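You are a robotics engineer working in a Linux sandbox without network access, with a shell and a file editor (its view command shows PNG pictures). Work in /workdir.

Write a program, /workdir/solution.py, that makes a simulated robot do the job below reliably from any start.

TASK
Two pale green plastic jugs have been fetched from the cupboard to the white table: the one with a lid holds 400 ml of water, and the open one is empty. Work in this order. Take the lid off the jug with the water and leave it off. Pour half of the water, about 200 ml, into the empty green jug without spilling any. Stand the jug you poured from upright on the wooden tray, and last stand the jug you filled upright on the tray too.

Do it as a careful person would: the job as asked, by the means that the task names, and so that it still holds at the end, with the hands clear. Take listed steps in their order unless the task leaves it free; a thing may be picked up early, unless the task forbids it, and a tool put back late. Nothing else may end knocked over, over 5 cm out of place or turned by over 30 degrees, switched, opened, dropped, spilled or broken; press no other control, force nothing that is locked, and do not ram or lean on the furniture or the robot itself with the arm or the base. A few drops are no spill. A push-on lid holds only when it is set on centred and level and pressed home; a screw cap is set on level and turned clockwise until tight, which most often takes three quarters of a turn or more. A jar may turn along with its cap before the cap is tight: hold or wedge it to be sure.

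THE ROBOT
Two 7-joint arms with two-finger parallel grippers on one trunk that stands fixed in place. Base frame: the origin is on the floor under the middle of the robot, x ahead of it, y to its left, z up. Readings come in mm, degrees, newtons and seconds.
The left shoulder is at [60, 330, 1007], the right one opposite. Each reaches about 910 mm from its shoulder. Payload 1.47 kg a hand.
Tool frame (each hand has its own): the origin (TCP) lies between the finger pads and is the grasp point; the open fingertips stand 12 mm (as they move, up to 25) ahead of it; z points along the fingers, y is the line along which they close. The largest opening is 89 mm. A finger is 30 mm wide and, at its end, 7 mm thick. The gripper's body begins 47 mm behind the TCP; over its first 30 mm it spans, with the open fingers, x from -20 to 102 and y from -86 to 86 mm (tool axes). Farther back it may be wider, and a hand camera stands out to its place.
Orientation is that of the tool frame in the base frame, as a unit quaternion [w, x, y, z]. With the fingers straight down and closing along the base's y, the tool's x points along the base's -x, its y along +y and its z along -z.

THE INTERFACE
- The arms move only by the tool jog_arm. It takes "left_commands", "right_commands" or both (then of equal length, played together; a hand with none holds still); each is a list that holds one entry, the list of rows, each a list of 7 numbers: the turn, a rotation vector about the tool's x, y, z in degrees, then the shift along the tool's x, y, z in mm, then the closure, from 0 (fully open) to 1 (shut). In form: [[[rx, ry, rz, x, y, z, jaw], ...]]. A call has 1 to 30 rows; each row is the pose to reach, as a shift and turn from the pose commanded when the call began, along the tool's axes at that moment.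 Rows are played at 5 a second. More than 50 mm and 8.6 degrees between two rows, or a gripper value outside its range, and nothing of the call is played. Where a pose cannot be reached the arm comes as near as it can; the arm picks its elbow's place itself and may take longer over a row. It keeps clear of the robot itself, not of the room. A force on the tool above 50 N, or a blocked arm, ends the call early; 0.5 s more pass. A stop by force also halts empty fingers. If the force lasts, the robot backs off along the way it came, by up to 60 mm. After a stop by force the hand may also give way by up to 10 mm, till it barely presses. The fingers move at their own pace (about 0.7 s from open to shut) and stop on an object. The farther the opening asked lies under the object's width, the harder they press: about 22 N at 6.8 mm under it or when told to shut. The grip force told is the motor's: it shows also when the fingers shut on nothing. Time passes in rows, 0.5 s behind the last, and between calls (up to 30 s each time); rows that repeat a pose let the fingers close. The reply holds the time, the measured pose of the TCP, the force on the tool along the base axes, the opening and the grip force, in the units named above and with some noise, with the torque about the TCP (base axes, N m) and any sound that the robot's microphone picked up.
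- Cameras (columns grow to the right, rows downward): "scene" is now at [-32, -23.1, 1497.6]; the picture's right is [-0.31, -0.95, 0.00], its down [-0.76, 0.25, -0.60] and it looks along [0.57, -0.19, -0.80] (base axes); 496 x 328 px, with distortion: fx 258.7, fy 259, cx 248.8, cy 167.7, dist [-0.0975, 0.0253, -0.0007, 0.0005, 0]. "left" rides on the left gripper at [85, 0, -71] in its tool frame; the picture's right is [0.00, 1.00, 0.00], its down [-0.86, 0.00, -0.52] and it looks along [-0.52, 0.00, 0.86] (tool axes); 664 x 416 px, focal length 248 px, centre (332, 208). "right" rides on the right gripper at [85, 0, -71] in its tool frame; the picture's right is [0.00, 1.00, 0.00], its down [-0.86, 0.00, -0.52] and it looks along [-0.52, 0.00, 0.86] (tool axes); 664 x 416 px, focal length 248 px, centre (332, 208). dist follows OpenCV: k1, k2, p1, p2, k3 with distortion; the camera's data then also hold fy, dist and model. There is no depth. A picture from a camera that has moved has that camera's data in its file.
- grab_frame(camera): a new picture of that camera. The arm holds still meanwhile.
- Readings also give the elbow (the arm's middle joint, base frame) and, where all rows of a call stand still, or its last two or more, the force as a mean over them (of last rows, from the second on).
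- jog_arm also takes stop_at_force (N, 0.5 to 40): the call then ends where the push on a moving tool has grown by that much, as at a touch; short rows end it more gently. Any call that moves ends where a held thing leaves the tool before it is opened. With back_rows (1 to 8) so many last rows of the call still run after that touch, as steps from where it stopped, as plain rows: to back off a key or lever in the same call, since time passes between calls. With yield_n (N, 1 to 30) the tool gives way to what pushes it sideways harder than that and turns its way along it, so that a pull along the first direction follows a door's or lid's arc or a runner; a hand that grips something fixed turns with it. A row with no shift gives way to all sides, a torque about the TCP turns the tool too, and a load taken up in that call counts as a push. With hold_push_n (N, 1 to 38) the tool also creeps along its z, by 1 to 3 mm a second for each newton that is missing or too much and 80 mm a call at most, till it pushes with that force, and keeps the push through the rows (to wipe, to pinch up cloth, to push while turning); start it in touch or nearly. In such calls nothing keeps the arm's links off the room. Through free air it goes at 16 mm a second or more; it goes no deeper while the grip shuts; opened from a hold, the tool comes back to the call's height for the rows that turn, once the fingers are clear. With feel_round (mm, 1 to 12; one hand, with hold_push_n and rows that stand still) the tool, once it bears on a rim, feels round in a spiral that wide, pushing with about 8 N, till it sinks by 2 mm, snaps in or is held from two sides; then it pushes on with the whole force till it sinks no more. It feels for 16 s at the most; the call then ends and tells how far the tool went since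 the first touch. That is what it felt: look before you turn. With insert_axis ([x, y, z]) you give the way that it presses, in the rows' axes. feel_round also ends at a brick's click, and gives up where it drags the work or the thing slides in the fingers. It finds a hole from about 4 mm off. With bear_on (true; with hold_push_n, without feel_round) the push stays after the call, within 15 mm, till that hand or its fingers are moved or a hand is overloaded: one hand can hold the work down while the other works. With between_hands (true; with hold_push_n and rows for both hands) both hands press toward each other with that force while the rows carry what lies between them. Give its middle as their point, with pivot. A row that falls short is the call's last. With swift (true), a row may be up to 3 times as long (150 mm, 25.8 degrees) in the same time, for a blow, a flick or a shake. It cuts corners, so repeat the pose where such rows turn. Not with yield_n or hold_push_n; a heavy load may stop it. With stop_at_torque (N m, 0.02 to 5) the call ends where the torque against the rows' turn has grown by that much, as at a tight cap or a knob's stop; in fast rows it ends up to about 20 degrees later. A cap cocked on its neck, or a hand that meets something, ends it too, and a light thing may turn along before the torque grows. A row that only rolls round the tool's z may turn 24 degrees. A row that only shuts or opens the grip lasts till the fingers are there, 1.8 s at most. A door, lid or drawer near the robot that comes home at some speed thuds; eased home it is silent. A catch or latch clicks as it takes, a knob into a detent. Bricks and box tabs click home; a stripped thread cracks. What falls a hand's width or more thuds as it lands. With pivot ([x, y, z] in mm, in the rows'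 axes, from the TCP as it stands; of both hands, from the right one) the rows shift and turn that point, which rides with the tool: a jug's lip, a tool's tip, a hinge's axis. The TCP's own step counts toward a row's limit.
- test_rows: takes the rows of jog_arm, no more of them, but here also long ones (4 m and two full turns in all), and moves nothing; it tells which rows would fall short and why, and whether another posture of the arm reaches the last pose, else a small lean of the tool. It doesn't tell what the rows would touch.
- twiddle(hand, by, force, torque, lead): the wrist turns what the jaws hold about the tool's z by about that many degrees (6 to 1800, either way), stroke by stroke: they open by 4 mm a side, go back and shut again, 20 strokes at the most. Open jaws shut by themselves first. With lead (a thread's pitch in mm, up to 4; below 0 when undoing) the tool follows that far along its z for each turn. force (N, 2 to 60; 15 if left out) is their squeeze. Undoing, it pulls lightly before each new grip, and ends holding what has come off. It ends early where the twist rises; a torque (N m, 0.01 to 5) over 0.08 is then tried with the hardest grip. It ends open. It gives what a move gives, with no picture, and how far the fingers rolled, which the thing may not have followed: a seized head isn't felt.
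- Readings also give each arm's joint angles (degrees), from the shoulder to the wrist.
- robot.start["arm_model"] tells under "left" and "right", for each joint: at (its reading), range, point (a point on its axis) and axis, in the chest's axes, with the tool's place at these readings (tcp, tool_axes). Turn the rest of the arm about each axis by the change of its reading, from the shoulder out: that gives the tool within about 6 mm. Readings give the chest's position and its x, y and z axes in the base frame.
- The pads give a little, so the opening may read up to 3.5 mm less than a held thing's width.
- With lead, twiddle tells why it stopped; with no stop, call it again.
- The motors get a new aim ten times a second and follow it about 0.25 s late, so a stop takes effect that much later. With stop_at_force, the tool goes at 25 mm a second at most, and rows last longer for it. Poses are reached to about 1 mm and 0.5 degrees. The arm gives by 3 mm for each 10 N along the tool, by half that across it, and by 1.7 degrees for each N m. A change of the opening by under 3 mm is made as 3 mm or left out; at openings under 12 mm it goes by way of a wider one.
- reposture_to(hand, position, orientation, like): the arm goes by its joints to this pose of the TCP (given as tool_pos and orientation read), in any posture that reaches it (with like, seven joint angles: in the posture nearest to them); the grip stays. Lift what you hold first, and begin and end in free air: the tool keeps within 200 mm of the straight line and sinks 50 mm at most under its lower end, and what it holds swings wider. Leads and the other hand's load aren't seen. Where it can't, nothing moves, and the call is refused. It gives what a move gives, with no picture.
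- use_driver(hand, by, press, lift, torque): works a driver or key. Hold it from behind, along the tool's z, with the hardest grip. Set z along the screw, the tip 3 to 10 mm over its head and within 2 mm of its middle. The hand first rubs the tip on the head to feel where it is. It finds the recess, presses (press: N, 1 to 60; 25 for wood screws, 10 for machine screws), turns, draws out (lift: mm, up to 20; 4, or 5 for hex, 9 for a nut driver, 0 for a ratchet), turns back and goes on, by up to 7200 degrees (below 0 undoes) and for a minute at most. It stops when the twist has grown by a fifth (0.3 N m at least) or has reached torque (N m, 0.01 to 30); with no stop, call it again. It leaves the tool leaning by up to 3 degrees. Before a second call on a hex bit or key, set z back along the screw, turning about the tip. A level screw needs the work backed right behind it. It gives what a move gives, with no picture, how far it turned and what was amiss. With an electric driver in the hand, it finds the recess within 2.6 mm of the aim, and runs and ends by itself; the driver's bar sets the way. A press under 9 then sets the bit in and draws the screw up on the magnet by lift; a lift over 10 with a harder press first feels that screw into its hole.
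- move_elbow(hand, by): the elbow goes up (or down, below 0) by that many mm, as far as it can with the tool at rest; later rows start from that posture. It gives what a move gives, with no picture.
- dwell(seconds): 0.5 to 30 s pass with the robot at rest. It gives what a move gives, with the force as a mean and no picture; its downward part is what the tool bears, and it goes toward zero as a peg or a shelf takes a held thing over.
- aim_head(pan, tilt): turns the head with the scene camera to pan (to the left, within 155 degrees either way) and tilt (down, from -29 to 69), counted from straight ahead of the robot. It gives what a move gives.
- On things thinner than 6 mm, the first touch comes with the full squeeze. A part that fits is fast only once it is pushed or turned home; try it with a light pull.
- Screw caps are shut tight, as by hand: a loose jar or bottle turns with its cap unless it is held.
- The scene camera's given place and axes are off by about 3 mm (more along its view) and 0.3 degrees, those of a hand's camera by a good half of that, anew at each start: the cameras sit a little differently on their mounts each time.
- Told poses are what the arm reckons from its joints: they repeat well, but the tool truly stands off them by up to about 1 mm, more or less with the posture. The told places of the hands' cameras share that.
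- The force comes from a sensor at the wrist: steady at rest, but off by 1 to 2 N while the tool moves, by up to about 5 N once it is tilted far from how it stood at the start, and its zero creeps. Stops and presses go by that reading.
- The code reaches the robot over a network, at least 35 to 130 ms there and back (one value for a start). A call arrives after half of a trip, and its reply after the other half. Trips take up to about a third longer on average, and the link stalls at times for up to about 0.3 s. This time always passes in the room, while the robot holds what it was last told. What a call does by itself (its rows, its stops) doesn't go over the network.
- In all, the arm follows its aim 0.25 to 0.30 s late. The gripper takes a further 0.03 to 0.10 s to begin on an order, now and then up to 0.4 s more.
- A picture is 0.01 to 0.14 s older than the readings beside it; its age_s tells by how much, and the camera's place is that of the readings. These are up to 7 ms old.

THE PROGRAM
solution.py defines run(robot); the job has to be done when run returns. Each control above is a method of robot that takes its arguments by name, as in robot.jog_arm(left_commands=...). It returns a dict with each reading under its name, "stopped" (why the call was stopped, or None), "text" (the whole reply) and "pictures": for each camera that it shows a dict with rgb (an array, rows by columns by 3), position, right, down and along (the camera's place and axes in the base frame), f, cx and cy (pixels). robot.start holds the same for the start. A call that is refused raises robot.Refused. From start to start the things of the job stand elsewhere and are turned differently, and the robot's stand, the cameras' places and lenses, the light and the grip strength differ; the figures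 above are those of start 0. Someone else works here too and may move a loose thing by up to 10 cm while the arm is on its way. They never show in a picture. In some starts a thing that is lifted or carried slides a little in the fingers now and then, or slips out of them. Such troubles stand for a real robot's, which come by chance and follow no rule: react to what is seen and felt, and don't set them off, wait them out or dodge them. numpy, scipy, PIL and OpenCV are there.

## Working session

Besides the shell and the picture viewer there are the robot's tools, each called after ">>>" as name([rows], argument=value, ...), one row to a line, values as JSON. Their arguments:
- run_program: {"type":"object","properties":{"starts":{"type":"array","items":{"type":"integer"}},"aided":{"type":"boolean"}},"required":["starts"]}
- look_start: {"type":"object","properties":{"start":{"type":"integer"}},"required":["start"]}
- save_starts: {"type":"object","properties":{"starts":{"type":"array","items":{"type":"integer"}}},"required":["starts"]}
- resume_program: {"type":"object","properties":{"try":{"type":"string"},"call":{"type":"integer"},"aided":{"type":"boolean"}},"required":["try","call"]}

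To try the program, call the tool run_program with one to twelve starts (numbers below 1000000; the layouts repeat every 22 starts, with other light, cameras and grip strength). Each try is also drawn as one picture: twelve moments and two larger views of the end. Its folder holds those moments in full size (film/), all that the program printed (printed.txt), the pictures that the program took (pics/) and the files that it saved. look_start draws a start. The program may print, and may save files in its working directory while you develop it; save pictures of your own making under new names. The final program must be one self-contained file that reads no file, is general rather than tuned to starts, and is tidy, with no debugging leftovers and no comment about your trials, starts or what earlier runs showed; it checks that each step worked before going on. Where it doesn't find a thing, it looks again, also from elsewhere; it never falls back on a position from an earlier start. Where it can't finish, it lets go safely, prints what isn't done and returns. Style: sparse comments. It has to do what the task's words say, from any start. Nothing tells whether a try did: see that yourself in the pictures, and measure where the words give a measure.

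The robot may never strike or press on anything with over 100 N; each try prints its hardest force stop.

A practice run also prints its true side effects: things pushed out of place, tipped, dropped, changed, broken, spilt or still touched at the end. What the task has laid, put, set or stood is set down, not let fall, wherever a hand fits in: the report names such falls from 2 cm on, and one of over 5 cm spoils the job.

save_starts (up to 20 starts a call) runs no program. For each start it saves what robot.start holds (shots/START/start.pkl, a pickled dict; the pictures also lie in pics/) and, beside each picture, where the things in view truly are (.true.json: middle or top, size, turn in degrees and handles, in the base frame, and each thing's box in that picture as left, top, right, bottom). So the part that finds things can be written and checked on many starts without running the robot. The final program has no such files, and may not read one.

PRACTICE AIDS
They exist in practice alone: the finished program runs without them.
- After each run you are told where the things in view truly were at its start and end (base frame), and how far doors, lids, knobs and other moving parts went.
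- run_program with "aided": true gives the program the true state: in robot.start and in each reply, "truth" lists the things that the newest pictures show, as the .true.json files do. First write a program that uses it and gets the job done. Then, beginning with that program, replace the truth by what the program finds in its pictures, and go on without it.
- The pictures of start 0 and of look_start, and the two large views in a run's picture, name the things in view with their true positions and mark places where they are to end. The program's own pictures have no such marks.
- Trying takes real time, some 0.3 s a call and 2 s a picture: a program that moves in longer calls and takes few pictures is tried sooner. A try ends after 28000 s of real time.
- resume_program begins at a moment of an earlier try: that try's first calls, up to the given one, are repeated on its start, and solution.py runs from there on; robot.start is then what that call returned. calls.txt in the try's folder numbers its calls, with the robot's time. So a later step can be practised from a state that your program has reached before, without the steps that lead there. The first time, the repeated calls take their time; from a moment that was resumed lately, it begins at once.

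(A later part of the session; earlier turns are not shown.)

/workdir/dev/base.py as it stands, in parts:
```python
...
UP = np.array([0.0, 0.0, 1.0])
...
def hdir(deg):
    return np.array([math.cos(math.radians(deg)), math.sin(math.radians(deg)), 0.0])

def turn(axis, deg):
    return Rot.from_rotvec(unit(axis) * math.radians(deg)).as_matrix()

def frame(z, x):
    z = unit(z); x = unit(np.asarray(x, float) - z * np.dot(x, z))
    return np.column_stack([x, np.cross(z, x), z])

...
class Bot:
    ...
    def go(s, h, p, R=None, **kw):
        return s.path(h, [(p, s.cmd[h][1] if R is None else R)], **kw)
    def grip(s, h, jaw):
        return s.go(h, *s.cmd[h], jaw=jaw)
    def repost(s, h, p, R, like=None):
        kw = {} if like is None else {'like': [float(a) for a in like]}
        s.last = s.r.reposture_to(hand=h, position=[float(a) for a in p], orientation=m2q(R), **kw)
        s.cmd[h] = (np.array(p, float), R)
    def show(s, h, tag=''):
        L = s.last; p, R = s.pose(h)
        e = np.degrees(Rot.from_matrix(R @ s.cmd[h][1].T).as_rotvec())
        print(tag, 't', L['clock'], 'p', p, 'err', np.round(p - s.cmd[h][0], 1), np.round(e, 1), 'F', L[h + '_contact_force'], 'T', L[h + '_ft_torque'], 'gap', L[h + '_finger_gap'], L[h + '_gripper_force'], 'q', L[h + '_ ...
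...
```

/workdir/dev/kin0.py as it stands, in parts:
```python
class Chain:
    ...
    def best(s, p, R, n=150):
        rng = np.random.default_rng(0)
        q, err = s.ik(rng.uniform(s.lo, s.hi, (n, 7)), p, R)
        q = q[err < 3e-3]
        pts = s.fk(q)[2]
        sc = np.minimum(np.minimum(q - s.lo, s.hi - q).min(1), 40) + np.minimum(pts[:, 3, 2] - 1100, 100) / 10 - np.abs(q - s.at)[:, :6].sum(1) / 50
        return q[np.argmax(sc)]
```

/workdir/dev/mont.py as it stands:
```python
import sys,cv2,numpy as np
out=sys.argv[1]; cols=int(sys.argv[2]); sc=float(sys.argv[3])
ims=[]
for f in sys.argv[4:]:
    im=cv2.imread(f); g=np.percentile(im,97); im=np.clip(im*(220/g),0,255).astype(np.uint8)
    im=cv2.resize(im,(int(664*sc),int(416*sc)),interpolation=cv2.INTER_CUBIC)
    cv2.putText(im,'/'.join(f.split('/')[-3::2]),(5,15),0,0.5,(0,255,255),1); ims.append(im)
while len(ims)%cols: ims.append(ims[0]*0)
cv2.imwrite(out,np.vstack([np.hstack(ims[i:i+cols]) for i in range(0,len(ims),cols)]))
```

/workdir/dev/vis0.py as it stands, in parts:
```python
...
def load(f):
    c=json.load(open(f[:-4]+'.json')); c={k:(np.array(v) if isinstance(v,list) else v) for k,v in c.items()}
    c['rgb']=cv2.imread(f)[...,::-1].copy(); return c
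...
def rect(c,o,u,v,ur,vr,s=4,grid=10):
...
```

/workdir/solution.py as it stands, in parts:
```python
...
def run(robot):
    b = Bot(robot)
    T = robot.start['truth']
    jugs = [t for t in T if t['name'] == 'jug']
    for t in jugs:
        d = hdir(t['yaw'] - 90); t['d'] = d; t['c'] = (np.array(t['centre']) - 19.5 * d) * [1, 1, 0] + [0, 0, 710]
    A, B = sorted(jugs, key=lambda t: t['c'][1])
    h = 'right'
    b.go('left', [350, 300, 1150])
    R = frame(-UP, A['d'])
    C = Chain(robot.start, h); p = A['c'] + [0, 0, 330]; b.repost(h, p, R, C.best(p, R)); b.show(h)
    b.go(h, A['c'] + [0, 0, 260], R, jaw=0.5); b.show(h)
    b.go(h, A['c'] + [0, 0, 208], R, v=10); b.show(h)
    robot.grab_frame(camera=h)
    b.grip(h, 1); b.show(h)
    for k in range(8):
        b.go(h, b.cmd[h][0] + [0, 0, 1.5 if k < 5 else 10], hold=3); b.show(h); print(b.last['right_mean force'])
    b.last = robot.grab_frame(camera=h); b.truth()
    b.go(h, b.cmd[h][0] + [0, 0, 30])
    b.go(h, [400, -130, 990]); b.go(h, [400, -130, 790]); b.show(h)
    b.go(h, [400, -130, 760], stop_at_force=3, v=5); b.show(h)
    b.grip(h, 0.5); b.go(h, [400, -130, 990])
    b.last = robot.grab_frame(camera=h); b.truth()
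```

>>> run_program(starts=[7], aided=true)

```text
start 7: the program ran to its end; ended at 34 s after 22 calls; force stops 0; side effects: spilled 2 ml, and the words allow no drop; something was spilt; picture: runs/005_start7/film.png
truly, at the start (base frame, mm): jug middle [510.0, -275.0, 797.0], turned 6.0 degrees; jug middle [513.0, -2.0, 797.0], turned -144.0 degrees; tray top [770.0, -117.0, 719.0], turned -90.0 degrees; jug lid middle [508.0, -256.0, 882.0], turned 6.0 degrees
truly, at the end (base frame, mm): jug middle [509.0, -294.0, 797.0], turned 10.0 degrees; jug middle [513.0, -2.0, 797.0], turned -144.0 degrees; tray top [770.0, -117.0, 719.0], turned -90.0 degrees; jug lid middle [399.0, -131.0, 736.0], turned 10.0 degrees
0. ] [ 0.2  0.  -0.2] F [-0.4, 0.0, -5.0] T [0.02, -0.06, 0.0] gap 10.4 27.5 q [101.5, -26.2, -84.3, 122.1, -29.1, 63.8, 115.9]
[-0.2, 0.03, -4.8]
 t 22.6 p [ 507.8 -255.5  945.7] err [-0.2  0.1  0.2] [ 0.2 -0.1 -0.2] F [-0.2, 0.4, -5.7] T [-0.04, -0.03, 0.01] gap 10.4 27.7 q [100.6, -26.7, -82.6, 121.1, -29.1, 65.5, 116.1]
[-0.31, 0.2, -5.3]
 t 24.0 p [ 508.  -255.8  955.3] err [ 0.  -0.2 -0.2] [ 0.2 -0.1 -0.2] F [-0.4, 0.2, -5.2] T [-0.02, -0.05, 0.01] gap 10.4 27.6 q [99.6, -26.5, -81.1, 120.1, -28.5, 67.0, 115.7]
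[-0.47, 0.06, -5.0]
    {'name': 'jug', 'centre': [510.0, -275.0, 832.0], 'size': [106.0, 155.0, 173.0], 'yaw': 10.0, 'tilt': 0, 'foot_top_z': [744.0, 919.0], 'handles': [[523.0, -347.0, 856.0]]}
    {'name': 'jug', 'centre': [513.0, -2.0, 797.0], 'size': [106.0, 155.0, 173.0], 'yaw': -144.0, 'tilt': 0, 'foot_top_z': [710.0, 883.0], 'handles': [[471.0, 56.0, 821.0]]}
    {'name': 'tray', 'top': [770.0, -117.0, 719.0], 'size': [368.0, 248.0], 'yaw': -90.0}
    {'name': 'jug lid', 'centre': [507.0, -257.0, 917.0], 'size': [105.0, 105.0, 52.0], 'yaw': 10.0, 'tilt': 0, 'foot_top_z': [891.0, 944.0], 'handles': [[508.0, -257.0, 937.0]]}
    {'name': 'wooden tray', 'centre': [770.0, -117.0, 741.0], 'size': [400.0, 280.0, 62.0], 'yaw': -90.0, 'tilt': 0, 'foot_top_z': [710.0, 772.0], 'handles': [[770.0, 77.0, 766.0], [770.0, -312.0, 766.0]]}
 t 28.8 p [ 399.6 -130.5  789.7] err [-0.4 -0.5 -0.3] [ 0.  -0.2  0.2] F [-0.5, 0.2, -0.5] T [-0.02, -0.08, 0.01] gap 10.4 27.7 q [140.6, -14.9, -112.6, 143.7, -26.0, 33.1, 133.3]
STOP stopped in row 5 (right hand): the force on the tool changed by as much as was asked; the commanded pose now lies on the row's line, as far along as the tool got
 t 30.5 p [ 399.9 -130.   773.8] err [0. 0. 0.] [0. 0. 0.] F [-0.7, 0.1, 1.5] T [-0.05, -0.12, 0.0] gap 10.4 28.3 q [145.9, -18.2, -118.8, 143.4, -31.7, 31.4, 137.4]
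    {'name': 'jug', 'centre': [509.0, -294.0, 797.0], 'size': [106.0, 155.0, 173.0], 'yaw': 10.0, 'tilt': 0, 'foot_top_z': [710.0, 883.0], 'handles': [[521.0, -366.0, 821.0]]}
    {'name': 'jug', 'centre': [513.0, -2.0, 797.0], 'size': [106.0, 155.0, 173.0], 'yaw': -144.0, 'tilt': 0, 'foot_top_z': [710.0, 883.0], 'handles': [[471.0, 56.0, 821.0]]}
    {'name': 'tray', 'top': [770.0, -117.0, 719.0], 'size': [368.0, 248.0], 'yaw': -90.0}
    {'name': 'jug lid', 'centre': [399.0, -131.0, 736.0], 'size': [105.0, 105.0, 52.0], 'yaw': 10.0, 'tilt': 0, 'foot_top_z': [710.0, 762.0], 'handles': [[399.0, -131.0, 755.0]]}
```

```bash
cd /workdir; head -22 runs/005_start7/printed.txt
```

```text
 t 8.3 p [ 508.4 -255.7 1039.8] err [ 0.4 -0.1 -0.2] [ 0.2  0.1 -0.2] F [-0.1, 0.1, 0.0] T [-0.02, -0.03, 0.01] gap 88.8 0.0 q [96.8, -26.6, -73.2, 109.0, -25.6, 80.3, 114.3]
 t 9.6 p [ 508.  -255.5  970.3] err [0.  0.1 0.3] [ 0.2  0.1 -0.2] F [-0.3, -0.2, -0.1] T [0.03, -0.05, 0.01] gap 44.0 0.0 q [99.1, -27.0, -79.5, 118.2, -28.2, 69.7, 115.7]
 t 11.4 p [ 507.3 -255.8  917.6] err [-0.7 -0.2 -0.4] [ 0.2  0.1 -0.2] F [-0.2, 0.0, 0.2] T [0.01, -0.03, 0.01] gap 44.0 0.0 q [104.0, -26.7, -87.6, 123.6, -30.5, 61.4, 116.6]
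 t 12.7 p [ 508.2 -254.4  920.2] err [0.2 1.2 2.2] [ 0.1 -0.2 -0.1] F [0.1, 1.4, 4.5] T [-0.09, -0.03, 0.01] gap 10.4 27.4 q [103.7, -26.5, -87.0, 123.5, -30.5, 61.4, 116.7]
 t 14.1 p [ 508.4 -254.8  920.3] err [0.4 0.8 0.8] [ 0.2 -0.3 -0.1] F [-0.2, 1.2, 2.6] T [-0.01, -0.12, 0.02] gap 10.4 27.6 q [103.7, -26.6, -87.1, 123.4, -30.4, 61.4, 116.6]
[-0.13, 1.27, 2.36]
 t 15.5 p [ 508.6 -255.5  920.6] err [ 0.6  0.1 -0.4] [ 0.4 -0.2 -0.2] F [0.0, 1.2, 0.2] T [0.11, -0.14, 0.02] gap 10.4 27.8 q [103.5, -26.7, -87.0, 123.4, -30.3, 61.4, 116.5]
[0.02, 1.23, 0.38]
 t 16.9 p [ 507.9 -256.   921. ] err [-0.1 -0.4 -1.5] [ 0.2  0.  -0.2] F [-0.1, -0.2, -5.0] T [0.04, -0.02, 0.01] gap 10.4 27.3 q [103.3, -26.5, -86.8, 123.4, -30.2, 61.7, 116.5]
[-0.16, -0.1, -4.73]
 t 18.3 p [ 507.5 -256.1  922.5] err [-0.5 -0.5 -1.5] [ 0.2 -0.1 -0.2] F [0.0, 0.2, -4.9] T [0.0, -0.01, 0.01] gap 10.4 27.9 q [103.1, -26.5, -86.5, 123.3, -30.1, 61.9, 116.4]
[-0.08, 0.15, -4.9]
 t 19.8 p [ 507.6 -256.4  924. ] err [-0.4 -0.8 -1.5] [ 0.2 -0.1 -0.2] F [-0.1, -0.2, -4.8] T [0.05, -0.01, 0.01] gap 10.4 28.0 q [102.8, -26.5, -86.2, 123.2, -30.0, 62.1, 116.4]
[-0.09, -0.2, -4.89]
 t 21.2 p [ 507.8 -255.5  935.5] err [-0.2  0.1  0. ] [ 0.2  0.  -0.2] F [-0.4, 0.0, -5.0] T [0.02, -0.06, 0.0] gap 10.4 27.5 q [101.5, -26.2, -84.3, 122.1, -29.1, 63.8, 115.9]
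[-0.2, 0.03, -4.8]
 t 22.6 p [ 507.8 -255.5  945.7] err [-0.2  0.1  0.2] [ 0.2 -0.1 -0.2] F [-0.2, 0.4, -5.7] T [-0.04, -0.03, 0.01] gap 10.4 27.7 q [100.6, -26.7, -82.6, 121.1, -29.1, 65.5, 116.1]
[-0.31, 0.2, -5.3]
 t 24.0 p [ 508.  -255.8  955.3] err [ 0.  -0.2 -0.2] [ 0.2 -0.1 -0.2] F [-0.4, 0.2, -5.2] T [-0.02, -0.05, 0.01] gap 10.4 27.6 q [99.6, -26.5, -81.1, 120.1, -28.5, 67.0, 115.7]
[-0.47, 0.06, -5.0]
    {'name': 'jug', 'centre': [510.0, -275.0, 832.0], 'size': [106.0, 155.0, 173.0], 'yaw': 10.0, 'tilt': 0, 'foot_top_z': [744.0, 919.0], 'handles': [[523.0, -347.0, 856.0]]}
    {'name': 'jug', 'centre': [513.0, -2.0, 797.0], 'size': [106.0, 155.0, 173.0], 'yaw': -144.0, 'tilt': 0, 'foot_top_z': [710.0, 883.0], 'handles': [[471.0, 56.0, 821.0]]}
```

```bash
cd /workdir; cat > dev/e3.py <<'EOF'
def jugs_of(T):
    jugs = [dict(t) for t in T if t['name'] == 'jug']
    for t in jugs:
        d = hdir(t['yaw'] - 90); t['d'] = d; t['c'] = (np.array(t['centre']) - 19.5 * d) * [1, 1, 0] + [0, 0, 710]
    return sorted(jugs, key=lambda t: t['c'][1])
def run(robot):
    b = Bot(robot)
    A, B = jugs_of(robot.start['truth'])
    h = 'right'
    b.go('left', [350, 300, 1150]); C = Chain(robot.start, h)
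    first = True
    for tilt, r, z in [(45, 84, 153), (0, 76, 165), (25, 80, 160), (70, 92, 135), (85, 93, 115)]:
        d = A['d']; zt = -UP * math.cos(math.radians(tilt)) - d * math.sin(math.radians(tilt))
        R = frame(zt, UP - d); p = A['c'] + d * r + UP * z
        if first: b.repost(h, p - 80 * zt + 100 * UP, R, C.best(p, R)); first = False
        b.go(h, p - 70 * zt, R, jaw=0.35); b.go(h, p, R, v=15); b.grip(h, 1)
        print('GRIP', tilt, r, z); b.show(h)
        b.go(h, p + 15 * UP, v=3); b.last = robot.dwell(seconds=4); b.show(h)
        b.last = robot.grab_frame(camera='scene'); a = jugs_of(b.last['truth'])[0]; print(a['centre'], a['tilt'], a['foot_top_z'])
        t = np.cross(UP, d); out = []
        b.go(h, p, v=3)
        for k in range(1, 7):
            b.go(h, p - 2 * k * UP, hold=2); out.append((b.last['right_mean force'][2], round(float(np.dot(b.last['right_ft_torque'], t)), 2)))
        print(out)
        b.last = robot.grab_frame(camera='scene'); a = jugs_of(b.last['truth'])[0]; print(a['centre'], a['tilt'], a['foot_top_z'])
        b.go(h, p - 2 * UP, v=3); b.grip(h, 0.35); b.go(h, p - 70 * zt)
        b.last = robot.grab_frame(camera='scene'); A = jugs_of(b.last['truth'])[0]
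EOF
cat dev/base.py dev/kin0.py dev/e3.py > solution.py
```

```text
(no output)
```

>>> run_program(starts=[7], aided=true)

```text
start 7: the program ran to its end; ended at 125 s after 92 calls; force stops 0; side effects: none; picture: runs/006_start7/film.png
truly, at the start (base frame, mm): jug middle [510.0, -275.0, 797.0], turned 6.0 degrees; jug middle [513.0, -2.0, 797.0], turned -144.0 degrees; tray top [770.0, -117.0, 719.0], turned -90.0 degrees; jug lid middle [508.0, -256.0, 882.0], turned 6.0 degrees
truly, at the end (base frame, mm): jug middle [508.0, -283.0, 797.0], turned 7.0 degrees; jug middle [513.0, -2.0, 797.0], turned -144.0 degrees; tray top [770.0, -117.0, 719.0], turned -90.0 degrees; jug lid middle [506.0, -263.0, 882.0], turned 7.0 degrees; wooden tray middle [770.0, -117.0, 741.0], turned -90.0 degrees
]
 t 15.1 p [ 516.9 -338.9  877.4] err [ 0.2  0.2 -0.6] [-0.   0.1  0.2] F [-0.6, 0.4, -3.1] T [-0.06, -0.07, -0.06] gap 25.2 27.7 q [94.0, -57.2, -100.7, 117.1, -13.9, 62.8, -95.6]
[511.0, -287.0, 804.0] 9 [706.0, 902.0]
[(3.01, 0.07), (6.88, 0.09), (10.99, 0.13), (14.65, 0.25), (17.52, 0.31), (17.66, 0.27)]
[511.0, -277.0, 797.0] 1 [709.0, 885.0]
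GRIP 0 76 165
 t 34.7 p [ 515.9 -332.7  875.1] err [-0.  -0.5  0.1] [-0.2 -0.   0. ] F [-0.2, -0.5, 0.1] T [0.0, -0.04, 0.02] gap 25.6 27.4 q [102.5, -24.4, -98.6, 126.5, -30.6, 53.9, -73.7]
 t 40.9 p [ 516.3 -332.7  890.2] err [ 0.4 -0.5  0.2] [0.2 0.  0. ] F [-0.3, -0.1, -2.7] T [-0.04, -0.05, 0.01] gap 25.6 28.1 q [99.6, -23.9, -95.1, 125.5, -29.0, 55.8, -74.7]
[511.0, -291.0, 805.0] 11 [706.0, 905.0]
[(0.84, 0.08), (4.41, 0.12), (9.3, 0.17), (13.0, 0.22), (16.82, 0.25), (18.89, 0.26)]
[511.0, -276.0, 797.0] 1 [709.0, 885.0]
GRIP 25 80 160
 t 58.3 p [ 516.1 -335.9  870.2] err [-0.3  0.1  0.2] [ 0.1 -0.1 -0.1] F [-0.2, -0.5, 0.0] T [0.04, -0.09, -0.02] gap 25.6 28.2 q [96.2, -42.9, -99.2, 122.6, -21.2, 56.6, -88.2]
 t 64.7 p [ 516.6 -336.4  885.8] err [ 0.2 -0.4  0.8] [-0.  0. -0.] F [-0.3, 0.0, -3.5] T [0.0, -0.01, -0.02] gap 25.6 27.9 q [95.0, -42.1, -97.0, 121.6, -20.2, 58.7, -88.0]
[511.0, -291.0, 805.0] 11 [706.0, 905.0]
[(2.37, 0.08), (7.0, 0.11), (9.58, 0.13), (13.29, 0.25), (17.17, 0.3), (18.75, 0.37)]
[510.0, -277.0, 797.0] 1 [709.0, 885.0]
GRIP 70 92 135
 t 83.0 p [ 516.8 -347.8  845.7] err [-0.   0.2  0.7] [-0.2 -0.3 -0.1] F [-0.3, -0.9, 0.3] T [0.0, -0.04, -0.02] gap 22.8 28.7 q [96.2, -75.4, -108.4, 106.8, -5.8, 72.2, -107.1]
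 t 89.2 p [ 517.  -347.8  860.5] err [0.2 0.2 0.5] [-0.1 -0.1 -0.1] F [-0.4, -0.1, -1.9] T [0.02, -0.02, -0.05] gap 22.8 28.3 q [95.5, -74.5, -106.9, 107.1, -5.1, 72.8, -106.1]
[509.0, -286.0, 803.0] 7 [707.0, 899.0]
[(3.24, 0.06), (6.53, 0.08), (10.41, 0.04), (13.78, 0.08), (13.91, 0.01), (13.71, 0.02)]
[509.0, -279.0, 797.0] 1 [709.0, 885.0]
GRIP 85 93 115
 t 106.3 p [ 517.1 -354.   825.5] err [ 0.1 -0.   0.5] [-0.2 -0.2 -0.1] F [-0.7, 0.0, 0.3] T [-0.04, -0.01, -0.12] gap 20.8 28.1 q [98.1, -86.8, -111.8, 98.0, -1.4, 80.2, -111.7]
 t 112.5 p [ 517.4 -353.9  840.4] err [0.4 0.1 0.4] [-0.2 -0.1  0.1] F [-0.7, -0.2, -0.8] T [-0.09, -0.01, -0.1] gap 20.8 28.2 q [97.4, -85.8, -110.5, 99.0, -0.8, 80.2, -110.5]
[509.0, -287.0, 803.0] 7 [707.0, 899.0]
[(3.38, -0.01), (6.69, 0.04), (10.07, -0.03), (13.13, 0.05), (15.97, 0.0), (16.92, -0.05)]
[509.0, -284.0, 797.0] 2 [708.0, 886.0]
```

```bash
cd /workdir; cat > dev/e4.py <<'EOF'
def jugs_of(T):
    jugs = [dict(t) for t in T if t['name'] == 'jug']
    for t in jugs:
        d = hdir(t['yaw'] - 90); t['d'] = d; t['c'] = (np.array(t['centre']) - 19.5 * d) * [1, 1, 0] + [0, 0, 710]
    return sorted(jugs, key=lambda t: t['c'][1])
def tr(b):
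    b.last = b.r.grab_frame(camera='scene')
    print('   ', [(t['name'], t['centre'], t['yaw'], t['tilt']) for t in b.last['truth'] if 'jug' in t['name']])
    return jugs_of(b.last['truth'])
def run(robot):
    b = Bot(robot)
    A, B = jugs_of(robot.start['truth'])
    L, H = 'left', 'right'
    CL, CR = Chain(robot.start, L), Chain(robot.start, H)
    b.go(L, [350, 200, 1150])
    R = frame(-UP, -hdir(A['yaw'] - 94)); p = A['c'] + [0, 0, 330]
    b.repost(H, p, R, CR.best(p, R))
    b.go(H, A['c'] + [0, 0, 240], R, jaw=0.6); b.go(H, A['c'] + [0, 0, 212], v=10); b.grip(H, 1); b.show(H)
    b.go(H, b.cmd[H][0], turn(UP, -56) @ R, w=4); b.show(H)
    b.grip(H, 0.6); b.go(H, b.cmd[H][0] + [100, -100, 150])
    A, B = tr(b)
    d = A['d']; a = np.cross(UP, d); be = math.radians(35)
    zt = a * math.cos(be) - UP * math.sin(be); R = frame(zt, UP); p = A['c'] + 92 * d + 115 * UP - 6 * zt
    b.repost(L, p - 80 * zt + 120 * UP, R, CL.best(p, R))
    b.go(L, p - 70 * zt, R, jaw=0.66); b.show(L); robot.grab_frame(camera=L)
    b.go(L, p, R, v=10); b.last = robot.dwell(seconds=5); print(b.last['left_mean force']); b.grip(L, 1); b.show(L); robot.grab_frame(camera=L); tr(b)
    b.go(L, p + 20 * UP, v=4); b.last = robot.dwell(seconds=5); b.show(L); print(b.last['left_mean force']); tr(b)
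    b.go(L, p, v=4); b.show(L); tr(b)
    R = frame(-UP, -turn(UP, -4) @ d)
    b.go(H, A['c'] + [0, 0, 330], R); b.go(H, A['c'] + [0, 0, 212], v=10); b.show(H); b.grip(H, 1); b.show(H)
    b.last = robot.dwell(seconds=1)
    for k in range(14):
        b.go(H, b.cmd[H][0] + [0, 0, 1.5 if k < 10 else 8], hold=2); print(k, b.last['right_mean force'], b.last['left_contact_force'], b.last['left_ft_torque'], b.last['left_finger_gap'], b.last.get('sound'))
    tr(b)
    b.go(H, b.cmd[H][0] + [0, 0, 50])
EOF
cat dev/base.py dev/kin0.py dev/e4.py > solution.py
```

```text
(no output)
```

>>> run_program(starts=[7], aided=true)

```text
start 7: the program ran to its end; ended at 68 s after 42 calls; force stops 0; side effects: jug is still touched; jug/cap is still touched; picture: runs/007_start7/film.png
truly, at the start (base frame, mm): jug middle [510.0, -275.0, 797.0], turned 6.0 degrees; jug middle [513.0, -2.0, 797.0], turned -144.0 degrees; tray top [770.0, -117.0, 719.0], turned -90.0 degrees; jug lid middle [508.0, -256.0, 882.0], turned 6.0 degrees
truly, at the end (base frame, mm): jug middle [498.0, -274.0, 797.0], turned -49.0 degrees; jug middle [513.0, -2.0, 797.0], turned -144.0 degrees; jug lid middle [506.0, -256.0, 979.0], turned -50.0 degrees; wooden tray middle [770.0, -117.0, 741.0], turned -90.0 degrees
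] T [0.04, 0.12, -0.08] gap 29.6 0.1 q [29.3, 36.7, 34.5, 103.8, -126.4, 22.3, 116.4]
[0.46, 0.25, 0.24]
 t 32.4 p [ 433.2 -310.6  828.9] err [-0.1  0.2  0.5] [0.  0.1 0.4] F [0.5, 1.6, 0.1] T [-0.01, 0.14, 0.02] gap 9.2 27.8 q [33.2, 50.6, 32.3, 88.5, -125.1, 22.1, 109.7]
    [('jug', [498.0, -274.0, 797.0], -48.0, 0), ('jug', [513.0, -2.0, 797.0], -144.0, 0), ('jug lid', [512.0, -261.0, 883.0], -48.0, 0)]
 t 40.2 p [ 432.7 -310.6  849. ] err [-0.6  0.2  0.6] [-0.1  0.1 -0.1] F [1.1, 0.7, -5.0] T [-0.31, 0.49, -0.16] gap 8.8 28.2 q [32.7, 48.3, 32.5, 89.3, -122.2, 20.9, 107.3]
[0.99, 0.61, -4.87]
    [('jug', [498.0, -275.0, 814.0], -50.0, 1), ('jug', [513.0, -2.0, 797.0], -144.0, 0), ('jug lid', [514.0, -264.0, 900.0], -50.0, 1)]
 t 41.9 p [ 433.5 -311.5  830.9] err [ 0.2 -0.7  2.5] [-0.1 -0.4 -0.1] F [0.5, 0.3, -1.3] T [-0.24, 0.17, -0.08] gap 8.8 27.9 q [33.0, 50.5, 32.7, 88.5, -126.1, 22.2, 109.9]
    [('jug', [499.0, -276.0, 797.0], -50.0, 1), ('jug', [513.0, -2.0, 797.0], -144.0, 0), ('jug lid', [514.0, -265.0, 883.0], -50.0, 1)]
 t 46.7 p [ 506.3 -255.7  921.8] err [-0.6 -0.2 -0.2] [ 0.   0.  -0.1] F [0.2, 0.3, -0.1] T [-0.04, 0.03, -0.01] gap 35.2 0.1 q [90.9, -2.1, -81.0, 125.1, -2.5, 55.2, -24.5]
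 t 47.9 p [ 509.  -258.3  922.9] err [ 2.1 -2.8  0.9] [-0.3 -0.3 -0.3] F [2.1, -4.2, 1.2] T [-0.1, -0.05, 0.0] gap 10.4 28.4 q [91.1, -1.1, -81.6, 124.8, -1.6, 55.1, -25.4]
0 [2.0, -4.68, 0.64] [-1.8, 3.3, 3.6] [-0.24, 0.07, 0.29] 9.2 None
1 [2.23, -4.79, -0.97] [-1.8, 3.3, 3.4] [-0.22, 0.03, 0.31] 9.2 None
2 [2.25, -4.82, -1.02] [-1.6, 3.3, 3.2] [-0.22, 0.05, 0.3] 9.2 None
3 [2.37, -3.93, -1.71] [-1.9, 3.1, 3.5] [-0.09, 0.07, 0.28] 9.2 None
4 [2.13, -3.88, -1.3] [-2.0, 3.2, 3.5] [-0.11, 0.08, 0.29] 9.2 None
5 [2.15, -3.36, -1.35] [-1.5, 3.2, 3.5] [-0.08, 0.14, 0.25] 9.2 None
6 [2.68, -3.34, -1.33] [-2.2, 2.9, 3.4] [-0.01, 0.06, 0.33] 9.2 None
7 [1.78, -4.02, -1.55] [-1.8, 3.0, 3.3] [-0.04, 0.1, 0.34] 9.2 None
8 [2.08, -3.78, -1.03] [-1.8, 3.1, 3.0] [-0.07, 0.09, 0.34] 9.2 None
9 [1.72, -3.61, -1.69] [-1.6, 2.9, 2.9] [-0.07, 0.08, 0.32] 9.2 None
10 [1.39, -3.25, -1.2] [-1.4, 3.3, 3.1] [-0.05, 0.13, 0.24] 9.2 None
11 [-0.26, -0.31, -0.5] [-0.4, 1.6, 2.9] [0.24, 0.31, 0.05] 8.8 None
12 [-0.21, -0.13, -0.45] [-0.6, 1.7, 2.3] [0.24, 0.26, 0.08] 8.8 None
13 [-0.28, -0.03, -0.49] [-0.1, 1.6, 2.0] [0.23, 0.27, 0.05] 8.8 None
    [('jug', [498.0, -274.0, 797.0], -49.0, 1), ('jug', [513.0, -2.0, 797.0], -144.0, 0), ('jug lid', [506.0, -255.0, 929.0], -50.0, 2)]
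```

```bash
cd /workdir; head -12 runs/007_start7/printed.txt
```

```text
 t 8.0 p [ 507.8 -255.8  921.9] err [-0.2 -0.2 -0.1] [ 0.  -0.2 -0.2] F [0.7, 0.1, -0.6] T [-0.01, 0.0, 0.0] gap 10.4 28.0 q [103.3, -26.1, -86.8, 123.3, -29.9, 61.7, -59.7]
 t 11.4 p [ 507.9 -255.3  922. ] err [-0.1  0.3  0. ] [-0.1 -0.1  0. ] F [-0.4, 0.5, 0.0] T [0.04, 0.01, 0.01] gap 10.4 27.5 q [100.5, -10.5, -88.4, 124.6, -12.6, 56.3, -16.8]
    [('jug', [492.0, -268.0, 797.0], -50.0, 0), ('jug', [513.0, -2.0, 797.0], -144.0, 0), ('jug lid', [506.0, -255.0, 882.0], -50.0, 0)]
 t 22.8 p [ 396.4 -266.6  868.6] err [-0.   0.3  0. ] [ 0.  -0.   0.3] F [0.9, 0.1, 0.5] T [0.04, 0.12, -0.08] gap 29.6 0.1 q [29.3, 36.7, 34.5, 103.8, -126.4, 22.3, 116.4]
[0.46, 0.25, 0.24]
 t 32.4 p [ 433.2 -310.6  828.9] err [-0.1  0.2  0.5] [0.  0.1 0.4] F [0.5, 1.6, 0.1] T [-0.01, 0.14, 0.02] gap 9.2 27.8 q [33.2, 50.6, 32.3, 88.5, -125.1, 22.1, 109.7]
    [('jug', [498.0, -274.0, 797.0], -48.0, 0), ('jug', [513.0, -2.0, 797.0], -144.0, 0), ('jug lid', [512.0, -261.0, 883.0], -48.0, 0)]
 t 40.2 p [ 432.7 -310.6  849. ] err [-0.6  0.2  0.6] [-0.1  0.1 -0.1] F [1.1, 0.7, -5.0] T [-0.31, 0.49, -0.16] gap 8.8 28.2 q [32.7, 48.3, 32.5, 89.3, -122.2, 20.9, 107.3]
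[0.99, 0.61, -4.87]
    [('jug', [498.0, -275.0, 814.0], -50.0, 1), ('jug', [513.0, -2.0, 797.0], -144.0, 0), ('jug lid', [514.0, -264.0, 900.0], -50.0, 1)]
 t 41.9 p [ 433.5 -311.5  830.9] err [ 0.2 -0.7  2.5] [-0.1 -0.4 -0.1] F [0.5, 0.3, -1.3] T [-0.24, 0.17, -0.08] gap 8.8 27.9 q [33.0, 50.5, 32.7, 88.5, -126.1, 22.2, 109.9]
    [('jug', [499.0, -276.0, 797.0], -50.0, 1), ('jug', [513.0, -2.0, 797.0], -144.0, 0), ('jug lid', [514.0, -265.0, 883.0], -50.0, 1)]
```

```bash
cd /workdir/runs/007_start7; ls pics film | grep png | tr '\n' ' '; cut -c1-30 calls.txt | tr '\n' ';'; python3 /workdir/dev/mont.py /workdir/pics/z.png 2 1.2 $(ls pics/*left.png | tail -2) $(ls film/*.png film/*.jpg 2>/dev/null| sed -n '6p;9p')
```

```text
00_0s.png 01_6s.png 02_15s.png 03_20s.png 04_31s.png 05_33s.png 06_40s.png 07_42s.png 08_53s.png 09_59s.png 10_67s.png 11_68s.png 000_left.png 000_right.png 000_scene.png 011_scene.png 015_left.png 021_left.png 022_scene.png 026_scene.png 028_scene.png 051_scene.png 1 1.9 s jog_arm;2 4.3 s reposture_to;3 5.5 s jog_arm;4 6.8 s jog_arm;5 8.0 s jog_arm;6 11.4 s jog_arm;7 12.6 s jog_arm;8 14.6 s jog_arm;9 14.7 s grab_frame;10 20.3 s reposture_to;11 22.8 s jog_arm;12 22.8 s grab_frame;13 25.9 s jog_arm;14 31.4 s dwell;15 32.4 s jog_arm;16 32.5 s grab_frame;17 32.6 s grab_frame;18 34.6 s jog_arm;19 40.2 s dwell;20 40.2 s grab_frame;21 41.9 s jog_arm;22 41.9 s grab_frame;23 43.7 s jog_arm;24 46.7 s jog_arm;25 47.9 s jog_arm;26 49.5 s dwell;27 50.7 s jog_arm;28 51.9 s jog_arm;29 53.2 s jog_arm;30 54.4 s jog_arm;31 55.7 s jog_arm;32 56.9 s jog_arm;33 58.1 s jog_arm;34 59.3 s jog_arm;35 60.5 s jog_arm;36 61.8 s jog_arm;37 63.0 s jog_arm;38 64.2 s jog_arm;39 65.4 s jog_arm;40 66.6 s jog_arm;41 66.7 s grab_frame;42 67.7 s jog_arm;
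```

View /workdir/runs/007_start7/film.png

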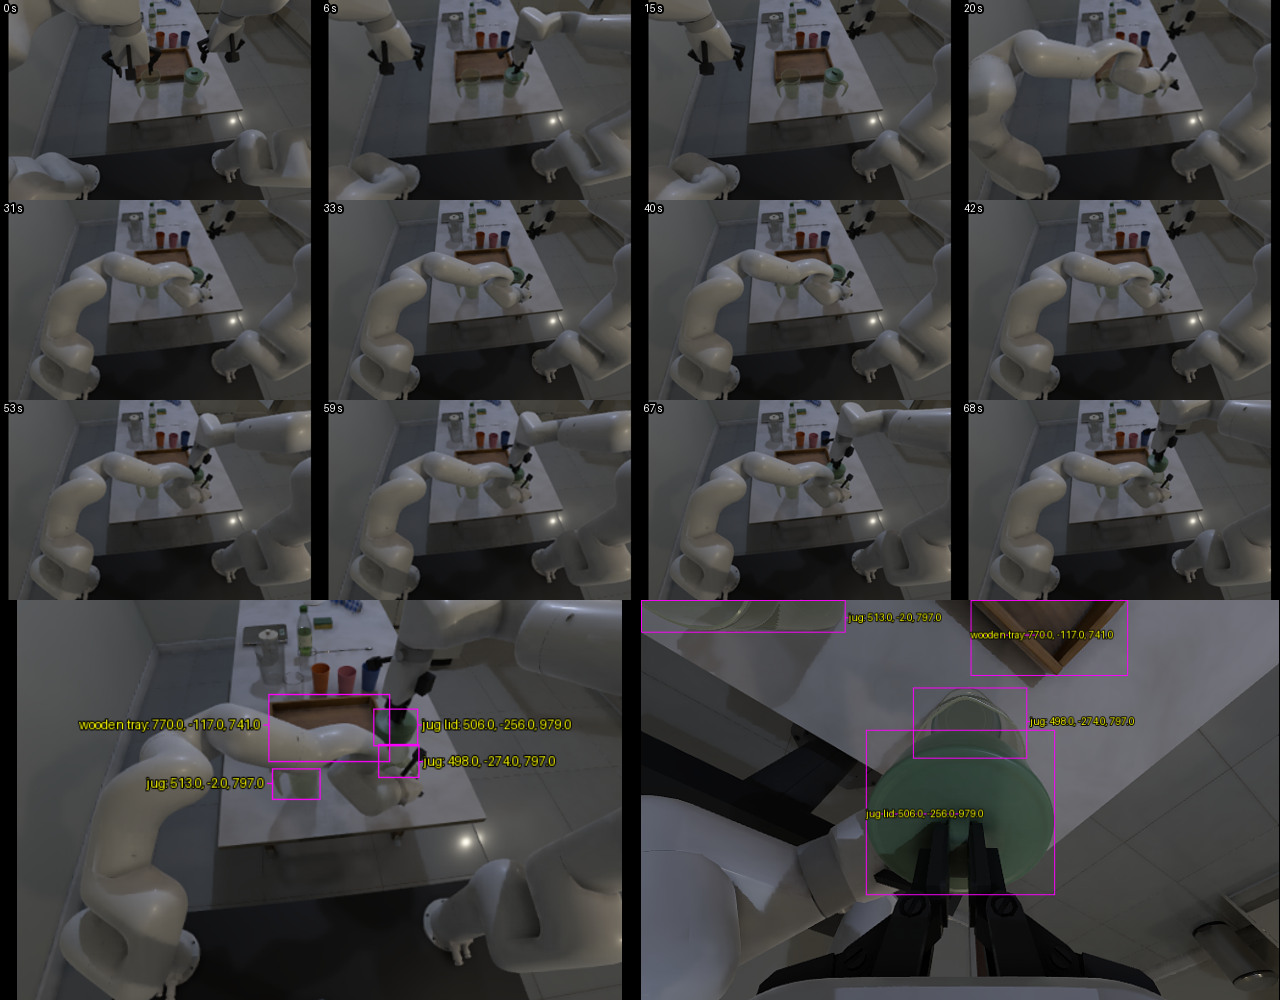

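View /workdir/pics/z.png

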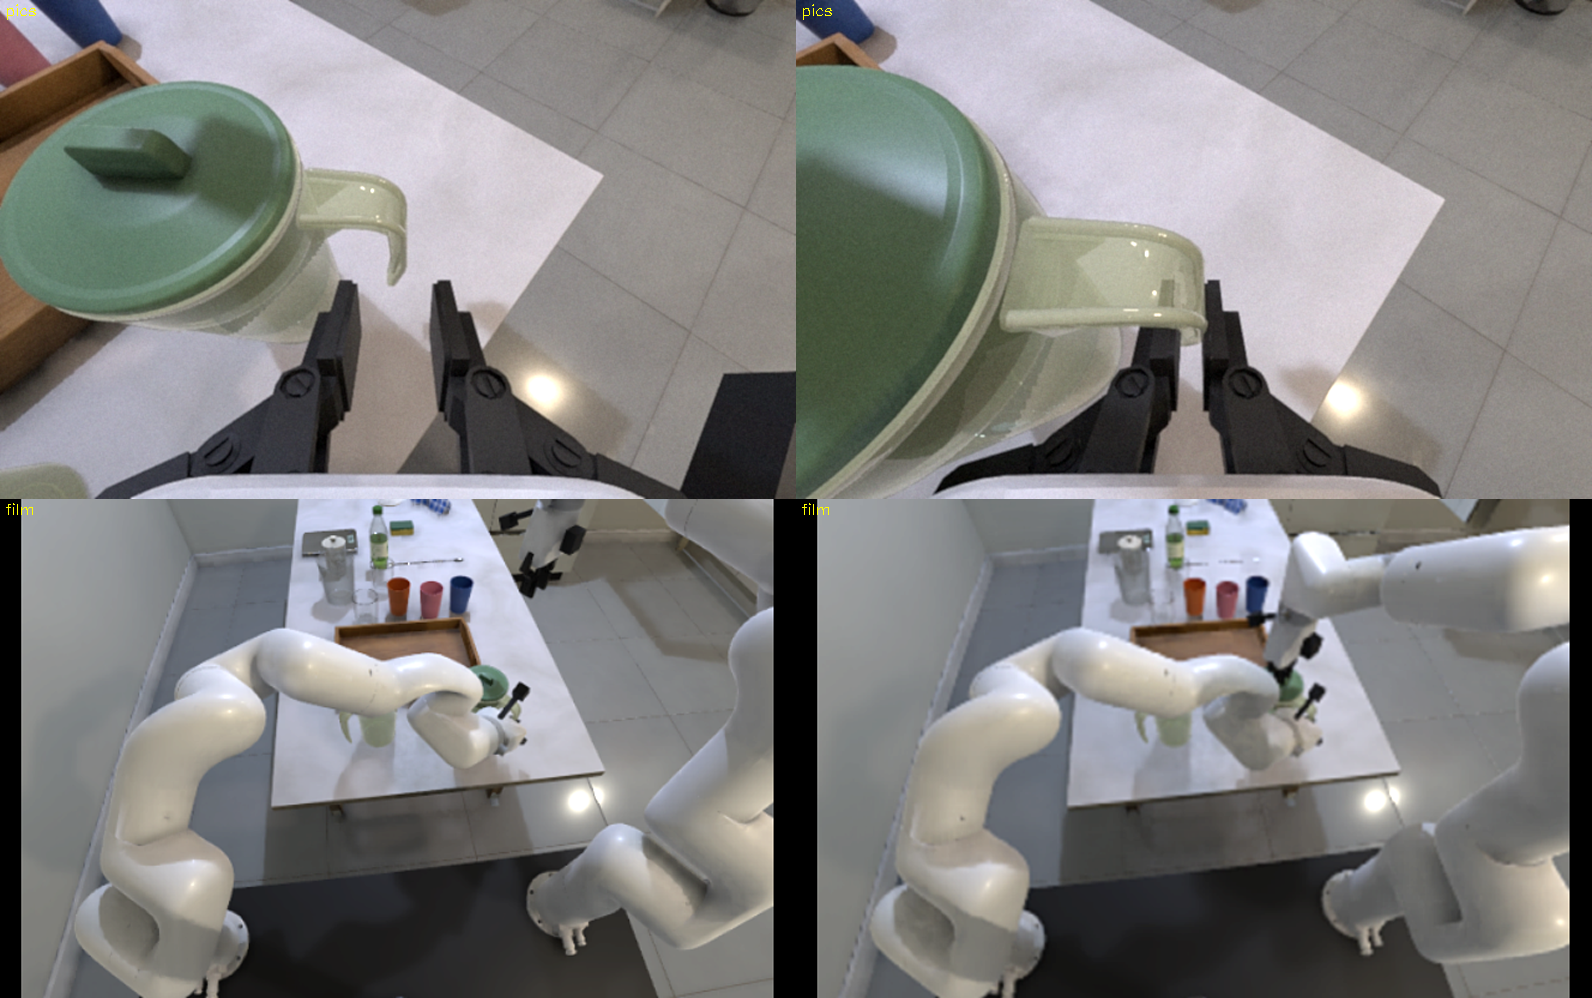

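```bash
cd /workdir; cat > dev/e5.py <<'EOF'
def run(robot):
    b = Bot(robot)
    L, H = 'left', 'right'
    CL, CR = Chain(robot.start, L), Chain(robot.start, H)
    b.go(L, [400, 150, 1100], jaw=0.7)
    along = np.array([0, 1., 0]); down = -UP
    z = 0.8566 * along - 0.516 * down; x = -0.516 * along - 0.8566 * down
    R = frame(-(-0.8566 * along - 0.516 * down), 0.516 * -along + 0.8566 * down)
    R = frame(z, x); p = np.array([400, -130, 1180]) - R @ np.array([85, 0, -71.])
    b.go(H, [400, -400, 1150])
    b.repost(H, p, R, CR.best(p, R)); b.show(H)
    robot.grab_frame(camera=H); b.show(L)
    b.go(L, [400, 150, 1100], turn(UP, 90) @ b.cmd[L][1]); robot.grab_frame(camera=H); b.show(L)
EOF
cat dev/base.py dev/kin0.py dev/e5.py > solution.py
```

```text
(no output)
```

>>> run_program(starts=[7])

```text
start 7: the program crashed; ended at 4 s after 3 calls; force stops 0; side effects: none; picture: runs/008_start7/film.png
truly, at the start (base frame, mm): jug middle [510.0, -275.0, 797.0], turned 6.0 degrees; jug middle [513.0, -2.0, 797.0], turned -144.0 degrees; tray top [770.0, -117.0, 719.0], turned -90.0 degrees; jug lid middle [508.0, -256.0, 882.0], turned 6.0 degrees
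truly, at the end (base frame, mm): jug middle [510.0, -275.0, 797.0], turned 6.0 degrees; jug middle [513.0, -2.0, 797.0], turned -144.0 degrees; tray top [770.0, -117.0, 719.0], turned -90.0 degrees; jug lid middle [508.0, -256.0, 882.0], turned 6.0 degrees
Traceback (most recent call last):
  File "solution.py", line 119, in run
    b.repost(H, p, R, CR.best(p, R)); b.show(H)
    ~~~~~~~~^^^^^^^^^^^^^^^^^^^^^^^^
  File "solution.py", line 62, in repost
    s.last = s.r.reposture_to(hand=h, position=[float(a) for a in p], orientation=m2q(R), **kw)
             ~~~~~~~~~~~~~~~~^^^^^^^^^^^^^^^^^^^^^^^^^^^^^^^^^^^^^^^^^^^^^^^^^^^^^^^^^^^^^^^^^^
Refused: it found no way there; nothing moved
```

```bash
cd /workdir; python3 -c "
exec(open('dev/vis0.py').read())
import glob
fs=sorted(glob.glob('runs/008_start7/pics/*right.png'))[1:]
ims=[rect(load(f),np.array([400,150,1100.]),np.array([1.,0,0]),UP,(-140,140),(-40,300),s=3) for f in fs]
cv2.imwrite('pics/z.png',np.hstack(ims)[...,::-1])
"
```

```text
Traceback (most recent call last):
  File "<string>", line 6, in <module>
    cv2.imwrite('pics/z.png',np.hstack(ims)[...,::-1])
                             ~~~~~~~~~^^^^^
ValueError: need at least one array to concatenate
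```

View /workdir/pics/z.png

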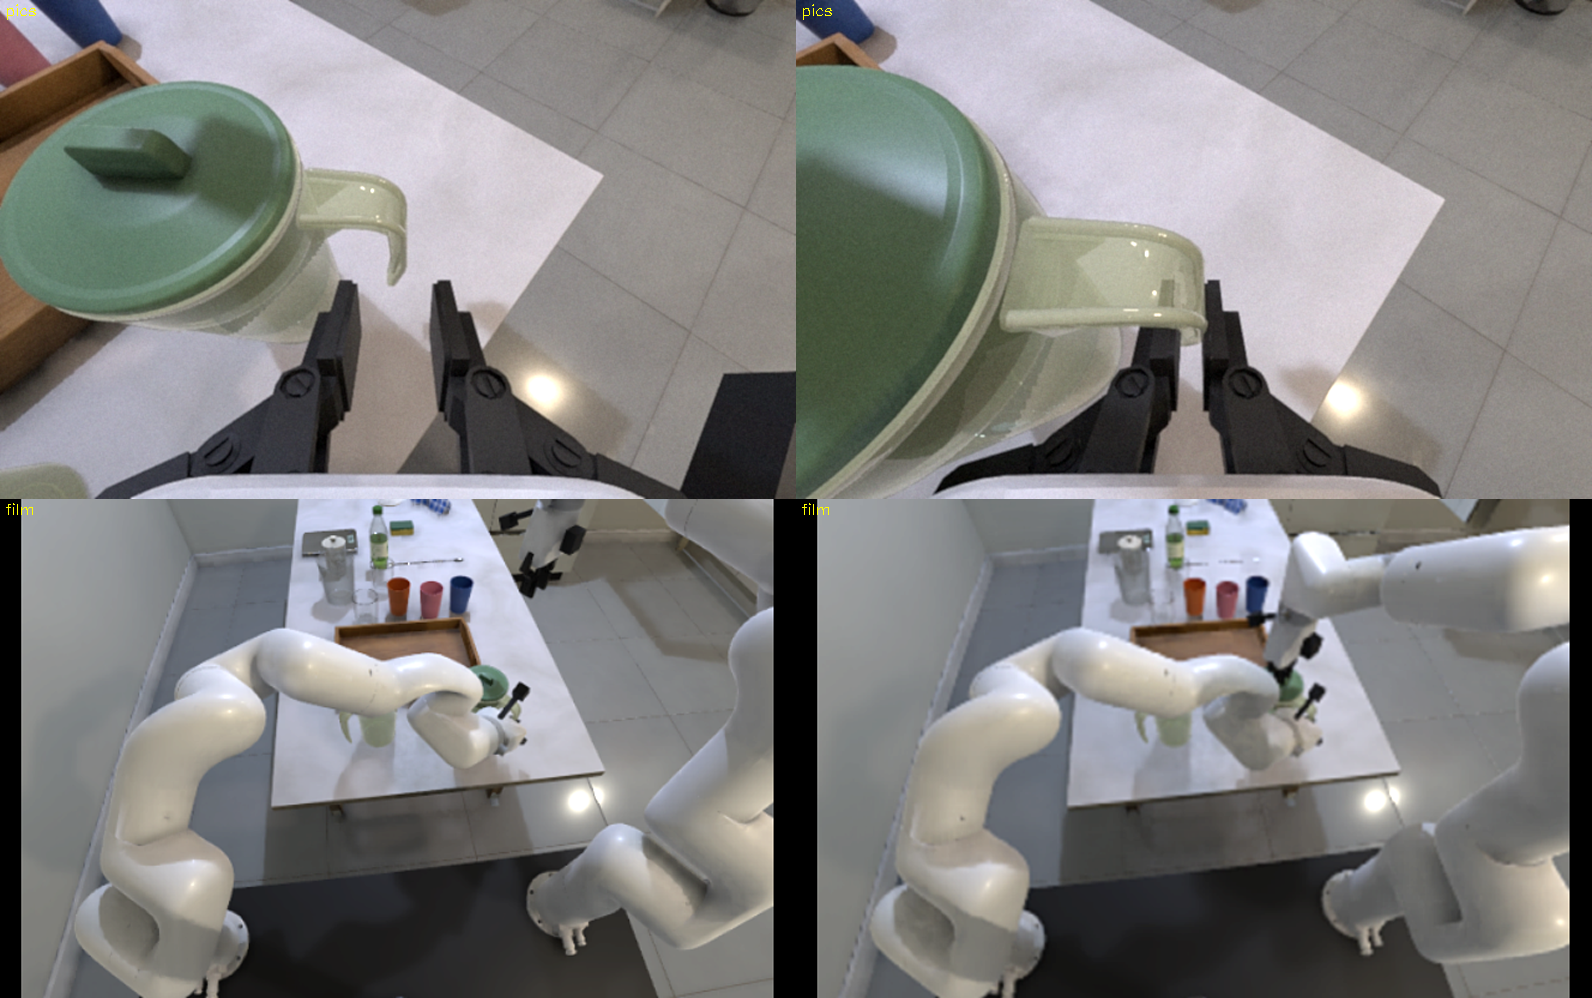

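```bash
cd /workdir; cat > dev/e5.py <<'EOF'
def run(robot):
    b = Bot(robot)
    L, H = 'left', 'right'
    b.go(L, [450, 200, 1100], jaw=0.7)
    along = np.array([0, 1., 0]); down = UP
    z = 0.8566 * along - 0.516 * down; x = -0.516 * along - 0.8566 * down
    R = frame(z, x); p = np.array([450, -100, 1180]) - R @ np.array([85, 0, -71.])
    b.go(H, [450, -200, 1150], frame(-UP, [0, -1, 0])); b.show(H)
    b.go(H, p, R); b.show(H)
    robot.grab_frame(camera=H); b.show(L)
    b.go(L, [450, 200, 1100], turn(UP, -90) @ b.cmd[L][1]); robot.grab_frame(camera=H); b.show(L)
EOF
cat dev/base.py dev/kin0.py dev/e5.py > solution.py
```

```text
(no output)
```

>>> run_program(starts=[7], aided=true)

```text
start 7: the program ran to its end; ended at 12 s after 6 calls; force stops 0; side effects: none; picture: runs/009_start7/film.png
truly, at the start (base frame, mm): jug middle [510.0, -275.0, 797.0], turned 6.0 degrees; jug middle [513.0, -2.0, 797.0], turned -144.0 degrees; tray top [770.0, -117.0, 719.0], turned -90.0 degrees; jug lid middle [508.0, -256.0, 882.0], turned 6.0 degrees
truly, at the end (base frame, mm): jug middle [510.0, -275.0, 797.0], turned 6.0 degrees; jug middle [513.0, -2.0, 797.0], turned -144.0 degrees; tray top [770.0, -117.0, 719.0], turned -90.0 degrees; jug lid middle [508.0, -256.0, 882.0], turned 6.0 degrees
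 t 6.0 p [ 440.9 -208.  1145.6] err [-9.1 -8.  -4.4] [  0.    0.2 -11.7] F [-0.2, 0.3, -0.3] T [-0.02, -0.03, 0.01] gap 88.8 0.0 q [161.4, -86.2, -24.2, 91.3, -77.7, 155.2, -175.2]
 t 7.8 p [ 464.2  -97.3 1180.2] err [  14.2 -102.   -36. ] [-26.1   3.1 -11.4] F [-0.1, 0.0, -0.1] T [0.01, -0.01, -0.02] gap 88.8 0.2 q [167.0, -97.9, -17.4, 101.1, -88.0, 130.0, -175.3]
 t 7.8 p [ 450.   200.  1100.3] err [0.  0.  0.3] [ 0.  -0.1 -0.2] F [0.0, -0.2, -0.5] T [0.03, 0.0, 0.01] gap 26.8 0.1 q [30.9, -13.1, -10.8, 108.6, -2.5, 84.2, -159.5]
 t 12.1 p [ 450.3  200.1 1100.1] err [0.3 0.1 0.1] [ 0.2  0.  11.8] F [0.1, -0.2, -0.2] T [0.03, 0.02, 0.0] gap 26.8 0.1 q [162.1, -94.4, -24.9, 98.5, -82.1, 155.1, -175.4]
```

```bash
cd /workdir; python3 -c "
exec(open('dev/vis0.py').read())
import glob
fs=sorted(glob.glob('runs/009_start7/pics/*right.png'))[1:]
ims=[rect(load(f),np.array([450,200,1100.]),np.array([1.,0,0]),UP,(-140,140),(-40,300),s=3) for f in fs]
cv2.imwrite('pics/z.png',np.hstack(ims)[...,::-1])
"
```

```text
(no output)
```

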